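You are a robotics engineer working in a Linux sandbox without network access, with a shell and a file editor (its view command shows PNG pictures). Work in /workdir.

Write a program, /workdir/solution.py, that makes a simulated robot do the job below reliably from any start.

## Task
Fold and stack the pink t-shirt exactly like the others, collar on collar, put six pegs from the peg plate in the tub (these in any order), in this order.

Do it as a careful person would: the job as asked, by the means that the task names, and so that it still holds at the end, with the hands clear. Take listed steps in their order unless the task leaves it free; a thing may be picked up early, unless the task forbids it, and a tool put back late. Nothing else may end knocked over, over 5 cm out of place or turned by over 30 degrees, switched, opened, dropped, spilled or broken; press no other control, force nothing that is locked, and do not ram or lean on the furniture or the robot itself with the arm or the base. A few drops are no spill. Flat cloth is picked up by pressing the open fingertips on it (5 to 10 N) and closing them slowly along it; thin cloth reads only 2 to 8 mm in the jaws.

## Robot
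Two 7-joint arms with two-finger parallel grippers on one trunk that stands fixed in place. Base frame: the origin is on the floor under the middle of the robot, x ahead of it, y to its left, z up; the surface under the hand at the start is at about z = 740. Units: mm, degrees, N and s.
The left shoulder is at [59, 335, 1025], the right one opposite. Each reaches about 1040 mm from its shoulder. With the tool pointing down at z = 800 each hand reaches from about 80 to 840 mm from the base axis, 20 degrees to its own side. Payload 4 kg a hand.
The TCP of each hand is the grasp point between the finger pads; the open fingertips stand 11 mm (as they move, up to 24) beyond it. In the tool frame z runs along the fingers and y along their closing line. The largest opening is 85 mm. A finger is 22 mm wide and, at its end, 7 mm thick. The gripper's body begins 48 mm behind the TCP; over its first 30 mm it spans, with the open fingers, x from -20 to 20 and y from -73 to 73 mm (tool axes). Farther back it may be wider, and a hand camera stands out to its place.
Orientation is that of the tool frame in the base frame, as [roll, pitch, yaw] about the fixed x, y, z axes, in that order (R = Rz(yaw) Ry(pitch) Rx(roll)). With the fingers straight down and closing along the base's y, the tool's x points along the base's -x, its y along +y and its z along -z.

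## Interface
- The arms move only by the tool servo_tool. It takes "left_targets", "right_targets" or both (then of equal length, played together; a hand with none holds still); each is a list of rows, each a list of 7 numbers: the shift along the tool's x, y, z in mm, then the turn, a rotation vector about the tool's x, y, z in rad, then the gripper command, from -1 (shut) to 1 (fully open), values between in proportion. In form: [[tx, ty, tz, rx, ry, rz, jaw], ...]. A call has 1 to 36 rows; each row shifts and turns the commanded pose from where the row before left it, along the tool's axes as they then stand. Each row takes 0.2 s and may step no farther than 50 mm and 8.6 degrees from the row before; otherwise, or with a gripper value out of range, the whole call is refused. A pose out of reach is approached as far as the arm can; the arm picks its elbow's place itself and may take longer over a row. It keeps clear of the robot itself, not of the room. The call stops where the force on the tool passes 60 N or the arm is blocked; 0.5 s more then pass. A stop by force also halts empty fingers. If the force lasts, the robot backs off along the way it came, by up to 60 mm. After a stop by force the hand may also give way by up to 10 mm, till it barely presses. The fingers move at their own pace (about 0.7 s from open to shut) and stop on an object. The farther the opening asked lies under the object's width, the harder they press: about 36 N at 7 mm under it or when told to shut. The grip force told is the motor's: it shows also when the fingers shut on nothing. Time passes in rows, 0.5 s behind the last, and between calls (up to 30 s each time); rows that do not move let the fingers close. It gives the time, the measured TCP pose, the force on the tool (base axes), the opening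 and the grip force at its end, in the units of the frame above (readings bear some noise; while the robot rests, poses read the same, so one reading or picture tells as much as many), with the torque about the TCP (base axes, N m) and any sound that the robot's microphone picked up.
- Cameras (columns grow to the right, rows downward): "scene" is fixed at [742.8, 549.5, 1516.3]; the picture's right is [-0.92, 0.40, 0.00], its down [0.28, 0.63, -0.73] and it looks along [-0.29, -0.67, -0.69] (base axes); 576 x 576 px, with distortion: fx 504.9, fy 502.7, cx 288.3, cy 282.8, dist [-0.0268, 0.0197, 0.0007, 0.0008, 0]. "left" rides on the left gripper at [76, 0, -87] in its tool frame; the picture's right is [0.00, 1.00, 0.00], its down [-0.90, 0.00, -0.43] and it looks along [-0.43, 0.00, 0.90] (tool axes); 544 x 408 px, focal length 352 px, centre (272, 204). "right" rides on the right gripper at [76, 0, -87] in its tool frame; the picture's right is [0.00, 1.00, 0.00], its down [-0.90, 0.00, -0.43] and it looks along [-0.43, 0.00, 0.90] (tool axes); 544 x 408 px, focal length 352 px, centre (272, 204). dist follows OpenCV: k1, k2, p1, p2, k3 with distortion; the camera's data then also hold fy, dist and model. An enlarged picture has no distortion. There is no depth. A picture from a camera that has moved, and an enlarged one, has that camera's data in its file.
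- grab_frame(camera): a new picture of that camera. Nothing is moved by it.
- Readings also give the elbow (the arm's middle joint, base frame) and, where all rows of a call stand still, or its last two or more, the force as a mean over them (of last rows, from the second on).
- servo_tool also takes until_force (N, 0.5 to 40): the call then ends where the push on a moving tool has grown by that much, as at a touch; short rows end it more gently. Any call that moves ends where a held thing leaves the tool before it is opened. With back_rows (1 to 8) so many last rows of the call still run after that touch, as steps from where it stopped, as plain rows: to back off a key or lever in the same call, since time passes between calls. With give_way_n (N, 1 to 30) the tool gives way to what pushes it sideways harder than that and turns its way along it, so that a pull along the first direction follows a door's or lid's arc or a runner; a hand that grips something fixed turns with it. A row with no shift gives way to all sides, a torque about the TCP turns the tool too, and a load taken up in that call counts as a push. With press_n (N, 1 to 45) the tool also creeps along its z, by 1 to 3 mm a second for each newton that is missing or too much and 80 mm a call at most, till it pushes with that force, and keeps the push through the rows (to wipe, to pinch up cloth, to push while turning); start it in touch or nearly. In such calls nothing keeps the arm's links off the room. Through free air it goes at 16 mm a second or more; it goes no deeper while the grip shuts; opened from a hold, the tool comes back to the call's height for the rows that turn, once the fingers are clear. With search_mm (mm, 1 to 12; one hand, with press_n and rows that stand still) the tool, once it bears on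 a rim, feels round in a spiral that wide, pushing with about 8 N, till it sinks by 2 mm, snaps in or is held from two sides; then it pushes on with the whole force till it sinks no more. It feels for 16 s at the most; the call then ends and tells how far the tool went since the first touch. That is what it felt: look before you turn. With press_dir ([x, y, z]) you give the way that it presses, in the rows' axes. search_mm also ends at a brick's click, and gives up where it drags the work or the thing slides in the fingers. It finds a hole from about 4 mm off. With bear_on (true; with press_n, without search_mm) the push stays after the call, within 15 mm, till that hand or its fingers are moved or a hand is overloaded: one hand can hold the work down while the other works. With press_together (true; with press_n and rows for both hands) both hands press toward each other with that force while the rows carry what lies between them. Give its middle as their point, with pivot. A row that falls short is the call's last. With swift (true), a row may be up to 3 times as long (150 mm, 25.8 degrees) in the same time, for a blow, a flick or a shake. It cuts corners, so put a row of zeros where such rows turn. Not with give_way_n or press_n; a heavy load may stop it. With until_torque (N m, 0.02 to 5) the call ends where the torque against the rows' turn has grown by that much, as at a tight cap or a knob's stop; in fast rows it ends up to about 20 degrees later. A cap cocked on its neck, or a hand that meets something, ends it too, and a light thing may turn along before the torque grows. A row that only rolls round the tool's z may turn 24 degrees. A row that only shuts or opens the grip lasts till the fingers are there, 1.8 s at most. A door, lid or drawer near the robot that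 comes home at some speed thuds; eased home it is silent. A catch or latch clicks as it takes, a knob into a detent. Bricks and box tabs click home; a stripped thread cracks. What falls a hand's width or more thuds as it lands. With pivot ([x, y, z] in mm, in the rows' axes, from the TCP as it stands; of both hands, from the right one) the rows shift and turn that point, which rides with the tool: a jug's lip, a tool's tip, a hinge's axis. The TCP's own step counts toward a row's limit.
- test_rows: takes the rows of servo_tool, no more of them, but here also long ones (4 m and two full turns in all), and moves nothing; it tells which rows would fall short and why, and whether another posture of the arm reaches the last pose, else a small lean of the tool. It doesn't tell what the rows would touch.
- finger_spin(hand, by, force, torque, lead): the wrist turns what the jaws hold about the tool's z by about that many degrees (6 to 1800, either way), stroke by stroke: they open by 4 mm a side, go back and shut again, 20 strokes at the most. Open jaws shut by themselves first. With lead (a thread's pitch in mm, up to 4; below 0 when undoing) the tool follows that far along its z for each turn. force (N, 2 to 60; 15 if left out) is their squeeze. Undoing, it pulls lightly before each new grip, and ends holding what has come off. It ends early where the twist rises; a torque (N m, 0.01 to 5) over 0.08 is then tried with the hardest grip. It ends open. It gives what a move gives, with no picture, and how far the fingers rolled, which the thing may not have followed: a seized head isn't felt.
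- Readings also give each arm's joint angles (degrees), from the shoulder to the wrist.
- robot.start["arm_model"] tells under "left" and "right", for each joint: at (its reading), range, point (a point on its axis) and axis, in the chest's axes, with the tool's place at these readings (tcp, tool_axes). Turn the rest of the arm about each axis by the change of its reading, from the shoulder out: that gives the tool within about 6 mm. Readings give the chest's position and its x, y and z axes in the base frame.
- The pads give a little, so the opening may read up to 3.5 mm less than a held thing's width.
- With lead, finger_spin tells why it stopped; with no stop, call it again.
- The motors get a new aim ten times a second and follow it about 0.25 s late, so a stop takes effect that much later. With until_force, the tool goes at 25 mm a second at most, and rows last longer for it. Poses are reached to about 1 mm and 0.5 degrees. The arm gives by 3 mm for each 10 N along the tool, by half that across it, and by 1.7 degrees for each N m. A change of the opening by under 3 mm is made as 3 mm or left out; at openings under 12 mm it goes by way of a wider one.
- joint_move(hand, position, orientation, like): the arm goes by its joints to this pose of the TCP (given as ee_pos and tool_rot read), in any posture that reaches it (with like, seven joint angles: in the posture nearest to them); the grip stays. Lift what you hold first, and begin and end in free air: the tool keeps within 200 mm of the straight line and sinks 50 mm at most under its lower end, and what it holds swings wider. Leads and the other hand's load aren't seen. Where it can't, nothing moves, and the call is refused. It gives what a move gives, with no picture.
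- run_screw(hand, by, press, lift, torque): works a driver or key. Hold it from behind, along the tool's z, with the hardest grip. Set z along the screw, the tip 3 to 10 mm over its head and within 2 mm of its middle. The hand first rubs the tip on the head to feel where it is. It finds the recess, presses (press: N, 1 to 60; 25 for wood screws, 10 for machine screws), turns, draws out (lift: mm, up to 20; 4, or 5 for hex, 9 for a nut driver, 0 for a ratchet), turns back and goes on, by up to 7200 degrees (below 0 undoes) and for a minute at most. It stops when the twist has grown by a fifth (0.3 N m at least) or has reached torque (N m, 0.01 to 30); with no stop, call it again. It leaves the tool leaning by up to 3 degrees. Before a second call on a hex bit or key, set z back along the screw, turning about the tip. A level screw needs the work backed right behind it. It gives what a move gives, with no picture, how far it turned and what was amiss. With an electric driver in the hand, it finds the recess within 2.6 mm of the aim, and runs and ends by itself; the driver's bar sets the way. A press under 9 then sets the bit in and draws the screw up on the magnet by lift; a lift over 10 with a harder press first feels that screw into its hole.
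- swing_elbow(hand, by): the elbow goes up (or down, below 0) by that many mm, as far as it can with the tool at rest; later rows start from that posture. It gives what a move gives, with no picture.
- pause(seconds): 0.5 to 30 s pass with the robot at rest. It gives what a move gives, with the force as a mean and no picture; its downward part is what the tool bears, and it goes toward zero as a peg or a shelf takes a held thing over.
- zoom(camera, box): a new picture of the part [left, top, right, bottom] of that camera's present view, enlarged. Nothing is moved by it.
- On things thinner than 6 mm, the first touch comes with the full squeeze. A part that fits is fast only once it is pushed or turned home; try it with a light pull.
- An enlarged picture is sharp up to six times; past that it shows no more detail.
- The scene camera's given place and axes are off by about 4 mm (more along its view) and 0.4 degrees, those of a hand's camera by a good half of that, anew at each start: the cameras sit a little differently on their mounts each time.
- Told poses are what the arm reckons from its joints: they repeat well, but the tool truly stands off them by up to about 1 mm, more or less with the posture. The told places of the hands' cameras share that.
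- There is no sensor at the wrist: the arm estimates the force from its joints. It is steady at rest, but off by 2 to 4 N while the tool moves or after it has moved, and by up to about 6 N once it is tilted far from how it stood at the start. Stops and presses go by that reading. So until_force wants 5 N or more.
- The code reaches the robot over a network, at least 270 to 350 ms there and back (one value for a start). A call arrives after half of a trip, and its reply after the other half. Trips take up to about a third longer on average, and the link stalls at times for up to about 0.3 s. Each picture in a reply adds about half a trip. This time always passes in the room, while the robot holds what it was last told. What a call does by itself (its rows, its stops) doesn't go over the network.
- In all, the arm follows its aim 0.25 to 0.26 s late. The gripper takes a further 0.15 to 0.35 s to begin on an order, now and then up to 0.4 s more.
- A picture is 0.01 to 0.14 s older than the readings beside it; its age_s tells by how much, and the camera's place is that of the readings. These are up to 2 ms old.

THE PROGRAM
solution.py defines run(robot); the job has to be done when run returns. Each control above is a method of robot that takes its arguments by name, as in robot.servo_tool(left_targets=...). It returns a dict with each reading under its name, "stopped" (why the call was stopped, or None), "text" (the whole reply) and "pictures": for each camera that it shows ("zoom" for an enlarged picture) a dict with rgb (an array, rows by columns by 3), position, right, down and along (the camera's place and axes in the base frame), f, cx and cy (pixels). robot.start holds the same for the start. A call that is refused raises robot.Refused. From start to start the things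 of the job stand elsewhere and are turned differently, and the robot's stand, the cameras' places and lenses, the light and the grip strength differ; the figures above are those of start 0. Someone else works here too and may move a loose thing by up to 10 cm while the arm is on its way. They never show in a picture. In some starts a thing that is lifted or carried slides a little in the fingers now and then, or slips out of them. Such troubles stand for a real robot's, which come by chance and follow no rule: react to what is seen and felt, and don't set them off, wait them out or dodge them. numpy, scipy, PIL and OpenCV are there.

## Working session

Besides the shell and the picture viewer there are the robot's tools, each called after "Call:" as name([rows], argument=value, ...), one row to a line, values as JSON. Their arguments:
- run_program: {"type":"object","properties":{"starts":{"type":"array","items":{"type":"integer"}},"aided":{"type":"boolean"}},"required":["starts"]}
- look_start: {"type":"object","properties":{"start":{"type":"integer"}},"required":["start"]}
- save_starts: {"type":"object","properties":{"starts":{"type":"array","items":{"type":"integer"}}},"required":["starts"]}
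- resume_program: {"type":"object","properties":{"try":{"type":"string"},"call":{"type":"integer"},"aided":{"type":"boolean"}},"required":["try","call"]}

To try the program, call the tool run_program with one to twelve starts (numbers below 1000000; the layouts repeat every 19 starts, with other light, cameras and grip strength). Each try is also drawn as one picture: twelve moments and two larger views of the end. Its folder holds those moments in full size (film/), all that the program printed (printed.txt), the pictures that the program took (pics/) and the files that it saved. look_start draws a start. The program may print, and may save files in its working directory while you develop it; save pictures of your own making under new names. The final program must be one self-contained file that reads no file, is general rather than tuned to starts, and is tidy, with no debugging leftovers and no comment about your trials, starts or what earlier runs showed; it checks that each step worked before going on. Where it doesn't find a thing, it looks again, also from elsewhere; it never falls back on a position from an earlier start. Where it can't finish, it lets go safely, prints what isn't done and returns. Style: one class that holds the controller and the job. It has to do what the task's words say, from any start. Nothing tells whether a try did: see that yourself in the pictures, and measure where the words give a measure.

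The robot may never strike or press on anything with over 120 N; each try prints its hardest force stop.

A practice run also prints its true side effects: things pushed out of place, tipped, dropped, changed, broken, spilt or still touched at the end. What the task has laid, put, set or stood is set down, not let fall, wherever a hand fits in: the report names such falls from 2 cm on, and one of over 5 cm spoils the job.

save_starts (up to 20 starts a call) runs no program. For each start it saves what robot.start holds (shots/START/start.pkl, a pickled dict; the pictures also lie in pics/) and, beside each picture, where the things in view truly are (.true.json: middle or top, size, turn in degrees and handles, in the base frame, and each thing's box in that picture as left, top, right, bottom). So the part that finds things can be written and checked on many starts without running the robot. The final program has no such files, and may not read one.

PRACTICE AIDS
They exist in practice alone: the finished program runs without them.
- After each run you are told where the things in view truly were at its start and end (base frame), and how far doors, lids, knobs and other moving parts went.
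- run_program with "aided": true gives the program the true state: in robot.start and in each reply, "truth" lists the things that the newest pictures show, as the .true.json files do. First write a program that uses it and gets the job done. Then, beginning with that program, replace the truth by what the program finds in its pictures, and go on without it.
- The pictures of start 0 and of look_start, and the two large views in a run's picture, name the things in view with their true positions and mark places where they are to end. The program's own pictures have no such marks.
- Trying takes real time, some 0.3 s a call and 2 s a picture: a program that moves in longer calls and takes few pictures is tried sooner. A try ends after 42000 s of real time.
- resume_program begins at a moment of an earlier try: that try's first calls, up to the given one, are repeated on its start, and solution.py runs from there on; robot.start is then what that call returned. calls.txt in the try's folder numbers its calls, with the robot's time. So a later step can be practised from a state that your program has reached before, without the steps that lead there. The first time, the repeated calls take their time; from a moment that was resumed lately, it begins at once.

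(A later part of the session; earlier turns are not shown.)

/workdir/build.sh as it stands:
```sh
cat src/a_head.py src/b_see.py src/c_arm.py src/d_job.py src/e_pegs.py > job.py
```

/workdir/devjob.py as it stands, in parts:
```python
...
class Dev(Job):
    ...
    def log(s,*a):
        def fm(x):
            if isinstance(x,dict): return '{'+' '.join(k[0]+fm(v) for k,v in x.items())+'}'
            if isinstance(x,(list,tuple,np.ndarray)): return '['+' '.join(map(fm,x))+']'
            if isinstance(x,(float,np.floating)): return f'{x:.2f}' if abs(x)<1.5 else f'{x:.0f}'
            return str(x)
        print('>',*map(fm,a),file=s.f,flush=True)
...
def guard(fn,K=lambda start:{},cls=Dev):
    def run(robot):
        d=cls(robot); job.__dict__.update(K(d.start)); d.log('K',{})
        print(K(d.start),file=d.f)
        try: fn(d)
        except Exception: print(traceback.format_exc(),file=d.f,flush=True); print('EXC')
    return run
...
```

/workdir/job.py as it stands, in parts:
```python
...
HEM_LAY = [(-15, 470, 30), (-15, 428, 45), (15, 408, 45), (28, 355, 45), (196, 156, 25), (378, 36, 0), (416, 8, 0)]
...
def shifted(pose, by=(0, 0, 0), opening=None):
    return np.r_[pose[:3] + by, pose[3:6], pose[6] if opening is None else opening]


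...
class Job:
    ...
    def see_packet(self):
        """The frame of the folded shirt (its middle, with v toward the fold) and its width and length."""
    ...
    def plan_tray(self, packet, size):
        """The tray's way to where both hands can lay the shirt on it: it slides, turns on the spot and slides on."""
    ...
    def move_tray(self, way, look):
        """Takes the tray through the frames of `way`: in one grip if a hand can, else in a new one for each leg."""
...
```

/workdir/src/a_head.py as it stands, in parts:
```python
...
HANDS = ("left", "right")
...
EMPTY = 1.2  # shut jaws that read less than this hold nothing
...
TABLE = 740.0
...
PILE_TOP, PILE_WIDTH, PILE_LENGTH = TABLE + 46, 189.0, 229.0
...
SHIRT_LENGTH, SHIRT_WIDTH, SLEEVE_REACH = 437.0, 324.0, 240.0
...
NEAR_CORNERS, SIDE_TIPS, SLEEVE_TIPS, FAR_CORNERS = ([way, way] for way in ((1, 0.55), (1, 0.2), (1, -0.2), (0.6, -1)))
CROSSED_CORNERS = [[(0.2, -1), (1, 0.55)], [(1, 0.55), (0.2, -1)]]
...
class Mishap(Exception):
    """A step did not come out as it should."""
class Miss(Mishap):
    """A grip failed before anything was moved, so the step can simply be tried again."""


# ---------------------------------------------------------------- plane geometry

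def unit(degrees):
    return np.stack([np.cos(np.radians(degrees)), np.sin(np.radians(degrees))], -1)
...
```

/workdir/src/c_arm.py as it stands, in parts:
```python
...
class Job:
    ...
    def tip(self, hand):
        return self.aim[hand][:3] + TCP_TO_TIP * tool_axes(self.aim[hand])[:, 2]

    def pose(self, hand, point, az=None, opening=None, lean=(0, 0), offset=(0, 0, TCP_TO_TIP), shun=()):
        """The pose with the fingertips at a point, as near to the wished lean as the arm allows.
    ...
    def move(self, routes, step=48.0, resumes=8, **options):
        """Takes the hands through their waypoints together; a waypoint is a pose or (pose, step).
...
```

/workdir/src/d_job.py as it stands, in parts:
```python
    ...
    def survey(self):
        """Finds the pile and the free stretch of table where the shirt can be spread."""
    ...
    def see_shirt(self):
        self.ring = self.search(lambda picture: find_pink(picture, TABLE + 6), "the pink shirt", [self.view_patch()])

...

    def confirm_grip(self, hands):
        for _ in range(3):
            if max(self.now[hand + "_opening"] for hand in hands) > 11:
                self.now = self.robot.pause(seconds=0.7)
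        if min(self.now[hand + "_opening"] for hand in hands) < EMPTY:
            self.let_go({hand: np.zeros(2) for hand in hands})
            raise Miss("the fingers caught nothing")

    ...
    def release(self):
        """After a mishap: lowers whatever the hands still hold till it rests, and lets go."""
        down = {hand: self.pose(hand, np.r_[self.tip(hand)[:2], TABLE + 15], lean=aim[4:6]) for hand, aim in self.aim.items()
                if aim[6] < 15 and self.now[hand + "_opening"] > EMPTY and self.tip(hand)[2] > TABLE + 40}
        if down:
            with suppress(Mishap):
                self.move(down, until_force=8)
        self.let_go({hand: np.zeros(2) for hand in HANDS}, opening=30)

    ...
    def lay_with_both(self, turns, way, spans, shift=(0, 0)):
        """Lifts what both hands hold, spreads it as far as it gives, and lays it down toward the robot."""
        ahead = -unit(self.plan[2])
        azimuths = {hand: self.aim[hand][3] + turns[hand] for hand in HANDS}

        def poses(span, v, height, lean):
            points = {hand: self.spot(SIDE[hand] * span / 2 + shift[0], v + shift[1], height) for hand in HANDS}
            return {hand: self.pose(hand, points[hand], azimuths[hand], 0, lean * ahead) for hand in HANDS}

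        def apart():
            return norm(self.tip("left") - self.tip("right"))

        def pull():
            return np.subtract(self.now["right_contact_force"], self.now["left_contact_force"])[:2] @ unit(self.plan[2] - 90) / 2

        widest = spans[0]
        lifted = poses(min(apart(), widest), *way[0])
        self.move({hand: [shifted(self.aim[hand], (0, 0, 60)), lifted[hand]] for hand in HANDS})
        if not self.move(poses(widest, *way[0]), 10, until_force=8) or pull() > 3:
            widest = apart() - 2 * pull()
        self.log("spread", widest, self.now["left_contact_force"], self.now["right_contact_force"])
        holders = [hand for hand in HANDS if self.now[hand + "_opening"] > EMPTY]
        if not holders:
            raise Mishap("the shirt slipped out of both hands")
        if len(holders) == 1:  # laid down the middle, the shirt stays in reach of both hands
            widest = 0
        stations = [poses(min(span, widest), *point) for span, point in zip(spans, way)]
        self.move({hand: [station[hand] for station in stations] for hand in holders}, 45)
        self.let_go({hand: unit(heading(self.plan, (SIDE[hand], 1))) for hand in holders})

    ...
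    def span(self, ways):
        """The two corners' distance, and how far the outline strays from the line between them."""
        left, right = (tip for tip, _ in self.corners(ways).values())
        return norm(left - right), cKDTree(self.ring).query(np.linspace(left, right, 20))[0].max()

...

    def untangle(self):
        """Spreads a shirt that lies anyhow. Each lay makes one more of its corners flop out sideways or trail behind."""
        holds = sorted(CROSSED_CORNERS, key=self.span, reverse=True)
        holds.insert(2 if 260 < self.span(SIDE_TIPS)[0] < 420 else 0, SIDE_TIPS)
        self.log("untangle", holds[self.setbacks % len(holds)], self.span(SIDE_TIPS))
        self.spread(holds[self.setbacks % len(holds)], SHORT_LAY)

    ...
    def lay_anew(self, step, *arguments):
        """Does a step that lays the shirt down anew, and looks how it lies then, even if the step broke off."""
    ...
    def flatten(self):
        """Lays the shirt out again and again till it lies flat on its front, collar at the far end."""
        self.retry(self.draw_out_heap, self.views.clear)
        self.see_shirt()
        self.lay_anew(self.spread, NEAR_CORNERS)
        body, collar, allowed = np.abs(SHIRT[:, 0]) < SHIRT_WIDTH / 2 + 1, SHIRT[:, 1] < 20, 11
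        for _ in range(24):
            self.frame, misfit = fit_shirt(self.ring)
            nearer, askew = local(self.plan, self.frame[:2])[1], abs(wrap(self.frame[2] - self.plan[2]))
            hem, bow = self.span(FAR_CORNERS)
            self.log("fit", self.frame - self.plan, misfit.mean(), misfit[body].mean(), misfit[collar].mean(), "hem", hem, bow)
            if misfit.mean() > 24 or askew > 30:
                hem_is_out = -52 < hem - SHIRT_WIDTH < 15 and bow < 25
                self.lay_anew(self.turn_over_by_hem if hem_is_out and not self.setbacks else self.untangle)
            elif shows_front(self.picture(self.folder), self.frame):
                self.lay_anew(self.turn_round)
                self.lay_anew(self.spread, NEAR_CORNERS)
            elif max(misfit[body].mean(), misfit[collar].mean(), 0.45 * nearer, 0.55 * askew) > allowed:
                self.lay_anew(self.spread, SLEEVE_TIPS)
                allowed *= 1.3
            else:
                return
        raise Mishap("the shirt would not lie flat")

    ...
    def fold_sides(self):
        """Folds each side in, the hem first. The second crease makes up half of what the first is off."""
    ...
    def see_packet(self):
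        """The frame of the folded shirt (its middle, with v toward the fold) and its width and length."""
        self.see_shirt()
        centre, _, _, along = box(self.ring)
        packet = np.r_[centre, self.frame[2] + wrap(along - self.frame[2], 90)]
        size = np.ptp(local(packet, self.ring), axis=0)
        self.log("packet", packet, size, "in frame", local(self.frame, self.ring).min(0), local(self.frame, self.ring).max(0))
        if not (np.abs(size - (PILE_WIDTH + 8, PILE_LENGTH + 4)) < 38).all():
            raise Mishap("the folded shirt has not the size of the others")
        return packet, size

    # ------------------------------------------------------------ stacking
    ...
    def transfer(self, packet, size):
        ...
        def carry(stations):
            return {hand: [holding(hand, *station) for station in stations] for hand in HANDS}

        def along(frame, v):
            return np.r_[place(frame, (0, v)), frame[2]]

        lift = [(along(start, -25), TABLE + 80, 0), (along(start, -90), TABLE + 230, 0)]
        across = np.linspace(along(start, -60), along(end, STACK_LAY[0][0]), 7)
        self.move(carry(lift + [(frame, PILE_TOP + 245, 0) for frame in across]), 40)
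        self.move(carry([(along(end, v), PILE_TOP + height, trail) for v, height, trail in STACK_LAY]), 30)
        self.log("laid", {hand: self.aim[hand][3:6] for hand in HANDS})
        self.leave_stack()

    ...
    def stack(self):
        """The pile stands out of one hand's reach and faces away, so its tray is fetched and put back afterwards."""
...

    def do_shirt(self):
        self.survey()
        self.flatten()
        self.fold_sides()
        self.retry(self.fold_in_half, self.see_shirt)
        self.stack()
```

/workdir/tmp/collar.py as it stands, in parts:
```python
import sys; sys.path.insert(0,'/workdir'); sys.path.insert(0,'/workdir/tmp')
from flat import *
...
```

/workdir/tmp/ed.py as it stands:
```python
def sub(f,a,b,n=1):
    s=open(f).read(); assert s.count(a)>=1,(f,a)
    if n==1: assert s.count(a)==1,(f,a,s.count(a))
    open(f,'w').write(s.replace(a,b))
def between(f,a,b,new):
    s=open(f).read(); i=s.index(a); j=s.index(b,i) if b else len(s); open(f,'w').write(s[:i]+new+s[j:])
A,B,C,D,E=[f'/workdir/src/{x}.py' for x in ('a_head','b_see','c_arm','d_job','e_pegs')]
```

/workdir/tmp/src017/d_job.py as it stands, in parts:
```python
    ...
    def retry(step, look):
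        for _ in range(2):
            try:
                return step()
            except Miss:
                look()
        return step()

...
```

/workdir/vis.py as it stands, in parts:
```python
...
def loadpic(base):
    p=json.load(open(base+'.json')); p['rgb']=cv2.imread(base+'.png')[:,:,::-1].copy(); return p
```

```bash
cd /workdir; cat > tmp/e41.py <<'EOF'
import sys; sys.path.insert(0,'/workdir/tmp')
from ed import *
sub(A,'''so the step can simply be tried again."""
''','''so the step can simply be tried again."""


class Undone(Mishap):
    """The folding has gone wrong, so the shirt has to be spread again."""
''')
sub(D,'''    def untangle(self):
        """Spreads a shirt that lies anyhow. Each lay makes one more of its corners flop out sideways or trail behind."""
        holds = sorted(CROSSED_CORNERS, key=self.span, reverse=True)
        holds.insert(2 if 260 < self.span(SIDE_TIPS)[0] < 420 else 0, SIDE_TIPS)
''','''    def untangle(self, attempt):
        """Spreads a shirt that lies anyhow. Each lay makes one more of its corners flop out sideways or trail behind."""
        holds, width = sorted(CROSSED_CORNERS, key=self.span, reverse=True), self.span(SIDE_TIPS)[0]
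        holds.insert(0 if width > 420 or width < 260 and attempt % 2 == 0 else 2, SIDE_TIPS)
''')
sub(D,'''        self.retry(self.draw_out_heap, self.views.clear)
        self.see_shirt()
        self.lay_anew(self.spread, NEAR_CORNERS)
        body,''','''        body,''')
sub(D,'''        for _ in range(24):
            self.frame''','''        for attempt in range(24):
            self.frame''')
sub(D,'''                hem_is_out = -52 < hem - SHIRT_WIDTH < 15 and bow < 25
                self.lay_anew(self.turn_over_by_hem if hem_is_out and not self.setbacks else self.untangle)
''','''                if -52 < hem - SHIRT_WIDTH < 15 and bow < 25 and not self.setbacks:
                    self.lay_anew(self.turn_over_by_hem)
                else:
                    self.lay_anew(self.untangle, attempt)
''')
sub(D,'''            raise Mishap("the folded shirt has not the size of the others")
        return packet, size
''','''            raise Undone("the folded shirt has not the size of the others")
        return packet, size

    def fold(self):
        try:
            self.fold_sides()
            self.retry(self.fold_in_half, self.see_shirt)
        except Mishap as mishap:
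            self.release()
            raise Undone(mishap) from mishap
''')
sub(D,'''        self.move(carry(lift + [(frame, PILE_TOP + 245, 0) for frame in across]), 40)
''','''        self.move(carry(lift), 40)
        if len(self.holders()) < 2:
            raise Undone("the folded shirt slipped out of a hand")
        self.move(carry([(frame, PILE_TOP + 245, 0) for frame in across]), 40)
''')
sub(D,'''        holders = [hand for hand in HANDS if self.now[hand + "_opening"] > EMPTY]
''','''        holders = self.holders()
''')
sub(D,'''    def confirm_grip(self, hands):''','''    def holders(self):
        return [hand for hand in HANDS if self.aim[hand][6] < 15 and self.now[hand + "_opening"] > EMPTY]

    def confirm_grip(self, hands):''')
sub(D,'''        down = {hand: self.pose(hand, np.r_[self.tip(hand)[:2], TABLE + 15], lean=aim[4:6]) for hand, aim in self.aim.items()
                if aim[6] < 15 and self.now[hand + "_opening"] > EMPTY and self.tip(hand)[2] > TABLE + 40}
''','''        down = {hand: self.pose(hand, np.r_[self.tip(hand)[:2], TABLE + 15], lean=self.aim[hand][4:6])
                for hand in self.holders() if self.tip(hand)[2] > TABLE + 40}
''')
between(D,'    def do_shirt(self):',None,'''    def do_shirt(self):
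        self.survey()
        self.retry(self.draw_out_heap, self.views.clear)
        self.see_shirt()
        self.lay_anew(self.spread, NEAR_CORNERS)
        for rounds_left in (2, 1, 0):
            try:
                self.flatten()
                self.fold()
                return self.stack()
            except Undone:
                if not rounds_left:
                    raise
                self.see_shirt()

''')
EOF
python3 tmp/e41.py; sh build.sh; grep -n "def stack" -A22 src/d_job.py; cat fake.py; grep -n "transfer" runs/038_start1717/calls.txt | head -2; sed -n 100,125p runs/038_start1717/calls.txt
```

```text
590:    def stack(self):
591-        """The pile stands out of one hand's reach and faces away, so its tray is fetched and put back afterwards."""
592-        self.see_pile()
593-        home, way = self.tray, self.plan_tray(*self.see_packet())
594-        try:
595-            self.move_tray(way, self.see_pile)
596-            self.retry(lambda: self.transfer(*self.see_packet()), self.see_pile)
597-            self.see_stack()
598-            self.retry(self.draw_onto_pile, self.see_stack)
599-        except Mishap:
600-            self.release()
601-            self.see_stack()
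602-            raise
603-        finally:
604-            self.move_tray([way[1], way[0], home] if abs(self.tray[2] - home[2]) > 30 else [home], self.see_stack)
605-        self.check_stack()
606-
607-    def do_shirt(self):
608-        self.survey()
609-        self.retry(self.draw_out_heap, self.views.clear)
610-        self.see_shirt()
611-        self.lay_anew(self.spread, NEAR_CORNERS)
612-        for rounds_left in (2, 1, 0):
# dry run against canned pictures of a survey run: catches exceptions, shows plans and routes
import sys,os,pickle,glob,numpy as np,cv2
sys.path.insert(0,'/workdir')
from scipy.spatial.transform import Rotation as Ro
from job import *
from dev import OFF
class Fake:
    class Refused(Exception): pass
    def __init__(s,start):
        s.start=pickle.load(open(f'/workdir/shots/{start%19}/start.pkl','rb')); s.st={k:v for k,v in s.start.items() if k!='pictures'}; s.st['stopped']=None; s.off=np.array(OFF[start%19]); s.k=0
        r=glob.glob(f'/workdir/runs/0[01][09]_start{start%19}')[0]; s.P={os.path.basename(f)[1:-4]:pickle.load(open(f,'rb'))['pic'] for f in glob.glob(r+'/p*.pkl')}
        s.cloth=[pickle.load(open(f,'rb'))['pic'] for f in sorted(glob.glob('/workdir/runs/008_start19/p0[0-6]*.pkl'))+['/workdir/runs/008_start171/p06f.pkl']*9]
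    def servo_tool(s,**k):
        for h in HANDS:
            rows=k.get(h+'_targets')
            if not rows: continue
            assert len(rows)<=36
            R=Ro.from_euler('xyz',s.st[h+'_tool_rot'],degrees=True); p=np.array(s.st[h+'_ee_pos'],float); m=3 if k.get('swift') else 1; n=len(rows)
            for r in rows:
                assert np.isfinite(r).all() and np.linalg.norm(r[:3])<=50*m and np.degrees(np.linalg.norm(r[3:6]))<=8.6*m,r
                p=p+R.apply(r[:3]); R=R*Ro.from_rotvec(r[3:6]); z=R.apply([0,0,1]); d=norm(p-310*z-SHOULDER[h])
                if not 250<d<730: s.bad=max(getattr(s,'bad',0),abs(d-490)-240); print('  STRAIN',h,p.round(),round(d),__import__("solution").stage())
            s.st[h+'_ee_pos']=list(p); s.st[h+'_tool_rot']=list(R.as_euler('xyz',degrees=True)); s.st[h+'_opening']=max(8,42.5*(r[6]+1))
        s.st['time_s']+=.2*n+.8; return dict(s.st)
    def joint_move(s,hand,position,orientation,like):
        s.st[hand+'_ee_pos']=position; s.st[hand+'_tool_rot']=orientation; s.st[hand+'_joint angles']=like; s.st['time_s']+=7; return dict(s.st)
    def zoom(s,camera,box): return dict(s.st,pictures={'zoom':s.P['02s']})
    def pause(s,seconds): return dict(s.st)
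    def grab_frame(s,camera):
        import solution; st=solution.stage(); d=sys._getframe(1).f_locals['s'].d
        if 'see_shirt' in st or st==['stack']:
            p=dict(s.cloth[s.k]); s.k+=1; p['position']=np.array(p['position'])+np.r_[d.plan[:2]-[720,-335],0]
        elif 'see_pile' in st: p=s.P['04pile'] if 'sweep' not in st else s.P['03s']
        elif st[0]=='draw_out_heap': p=s.P['00s' if s.off[1]>=100 else '01s']
        elif st[0]=='survey': p=s.P[('00s' if camera=='left' else '01s') if d.plan is None else '05patch']
        else: p=s.P['06pegs']
        return dict(s.st,pictures={camera:p})
if __name__=='__main__':
    import solution
    for st in map(int,sys.argv[1:]):
        os.makedirs(f'/tmp/fake_start{st}',exist_ok=True); os.chdir(f'/tmp/fake_start{st}'); os.system('rm -f *'); f=Fake(st); solution.run(f); print(st,round(f.st['time_s']))
100 293.1 s servo_tool
101 296.2 s servo_tool
102 296.6 s grab_frame
103 298.0 s servo_tool
104 300.7 s servo_tool
105 305.1 s joint_move
106 305.4 s grab_frame
107 310.3 s servo_tool
108 313.7 s servo_tool
109 322.2 s servo_tool
110 329.1 s servo_tool
111 333.0 s servo_tool
112 335.1 s servo_tool
113 336.4 s servo_tool
114 340.6 s servo_tool
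115 341.0 s grab_frame
116 342.8 s servo_tool
117 345.9 s servo_tool
118 352.9 s joint_move
119 354.6 s servo_tool
120 356.3 s servo_tool
121 358.0 s servo_tool
122 366.0 s servo_tool
123 368.9 s servo_tool
124 371.0 s servo_tool
125 372.2 s servo_tool
```

```bash
cd /workdir; python3 - <<'EOF'
import sys; sys.path.insert(0,'/workdir/tmp')
from ed import *
sub(D,'''        home, way = self.tray, self.plan_tray(*self.see_packet())
''','''        home, tip_room, way = self.tray, self.tip_room, self.plan_tray(*self.see_packet())
''')
sub(D,'''        finally:
            self.move_tray([way[1]''','''        finally:
            self.tip_room = tip_room
            self.move_tray([way[1]''')
EOF
sh build.sh
cat > tmp/slips.py <<'EOF'
import sys; sys.path.insert(0,'/workdir')
from devjob import *
V={401:('sleeve','right'),409:('hem','right'),429:('hem','left'),402:('hem','left'),448:('sleeve','left'),413:('hem','right'),
   406:('half','left'),412:('half','right'),407:('transfer','left'),411:('transfer','right'),408:('tray',1),414:('tray',2)}
class Done(Exception): pass
class Slip(Dev):
    way=None; n=0; used=False; legs=0
    def drop(s,h):
        s.log('INJECT',h); o=shifted(s.aim[h],opening=30); c=shifted(o,opening=0); s.used=True
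        Dev.move(s,{h:[o]*6+[c]*3})
    def lay_with_both(s,turns,way,*a):
        s.way='hem' if way is HEM_LAY else 'sleeve'; s.n=0
        try: Dev.lay_with_both(s,turns,way,*a)
        finally: s.way=None
    def move(s,routes,step=48.,resumes=8,**o):
        kind,h=V.get(s.start,('','')); caller=sys._getframe(1).f_code.co_name
        part=lambda a,b:{k:r[a:b] for k,r in routes.items()}
        if s.used: pass
        elif s.way and resumes==8:
            s.n+=1
            if kind==s.way and s.n==2:
                r=Dev.move(s,routes,step,resumes,**o); s.drop(h); return r
        elif kind=='half' and caller=='fold_in_half':
            Dev.move(s,part(0,3 if h=='left' else 2),step); s.drop(h); routes=part(3 if h=='left' else 2,None)
        elif kind=='transfer' and caller=='transfer':
            Dev.move(s,routes,step); s.drop(h); return True
        elif kind=='tray' and caller=='slide_tray' and resumes==0:
            if hasattr(s,'laid')==(h==2):
                n=len(next(iter(routes.values())))
                if n>8:
                    Dev.move(s,part(0,n//2),step,0); s.used=True; s.log('INJECT tray',n); raise Mishap('cut')
        return Dev.move(s,routes,step,resumes,**o)
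    def leave_stack(s):
        s.laid=True; Dev.leave_stack(s)
    def fold(s):
        if V.get(s.start,'  ')[0] in('sleeve','hem'): raise Done
        Dev.fold(s)
def go(d):
    try: d.do_shirt()
    except Done: pass
    except Mishap: d.release(); raise
    d.log('DONE')
run=guard(go,cls=Slip)
EOF
cp tmp/slips.py solution.py
cat > tmp/dry41.py <<'EOF'
# replay recorded pictures of run 038 through the Slip class with a fake robot
import sys,os; sys.path.insert(0,'/workdir'); sys.path.insert(0,'/workdir/tmp')
import fake,solution,pickle,numpy as np,glob
from vis import loadpic
from job import *
class Fk(fake.Fake):
    def grab_frame(s,camera):
        if sys._getframe(3).f_code.co_name!='flatten':
            s.last={k:(np.array(v) if isinstance(v,list) else v) for k,v in loadpic(s.fs.pop(0)[:-5]).items()}
        return dict(s.st,pictures={camera:s.last})
for st,src in ((406,1717),(407,1717),(408,1717),(414,1717),(409,1717)):
    os.makedirs(f'/tmp/fake_start{st}',exist_ok=True); os.chdir(f'/tmp/fake_start{st}'); os.system('rm -f *'); f=Fk(7)
    f.fs=[x for x in sorted(glob.glob(f'/workdir/runs/038_start{src}/pics/*.json')) if 'scene' not in x and '/000_' not in x and 'true' not in x]
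    solution.run(f); print(st,round(f.st['time_s']))
    os.system("grep -E '^> (fit|INJ|DONE|stacked|untang)|Error|Mishap:|Undone:' log.txt | head -12")
EOF
python3 tmp/dry41.py 2>&1 | grep -v STRAIN
```

```text
> fit [-186 199 75] 33 29 53 hem 309 7
> fit [-20 2 0.81] 5 5 4 hem 441 76
> INJECT left
> stacked [395 -400 -10] [[7 3] [-8 11]] fill 0.89
> DONE
> fit [-186 199 75] 33 29 53 hem 309 7
> fit [-20 2 0.81] 5 5 4 hem 441 76
> INJECT left
> stacked [395 -400 -10] [[7 3] [-8 11]] fill 0.89
> DONE
> fit [-186 199 75] 33 29 53 hem 309 7
> fit [-20 2 0.81] 5 5 4 hem 441 76
> INJECT tray 24
job.Mishap: cut
> stacked [395 -400 -10] [[7 3] [-8 11]] fill 0.89
> DONE
> fit [-186 199 75] 33 29 53 hem 309 7
> fit [-20 2 0.81] 5 5 4 hem 441 76
> INJECT tray 24
job.Mishap: cut
> stacked [395 -400 -10] [[7 3] [-9 11]] fill 0.89
> DONE
> fit [-186 199 75] 33 29 53 hem 309 7
> INJECT right
> fit [-20 2 0.81] 5 5 4 hem 441 76
> DONE
406 268
407 267
408 258
414 258
409 95
```

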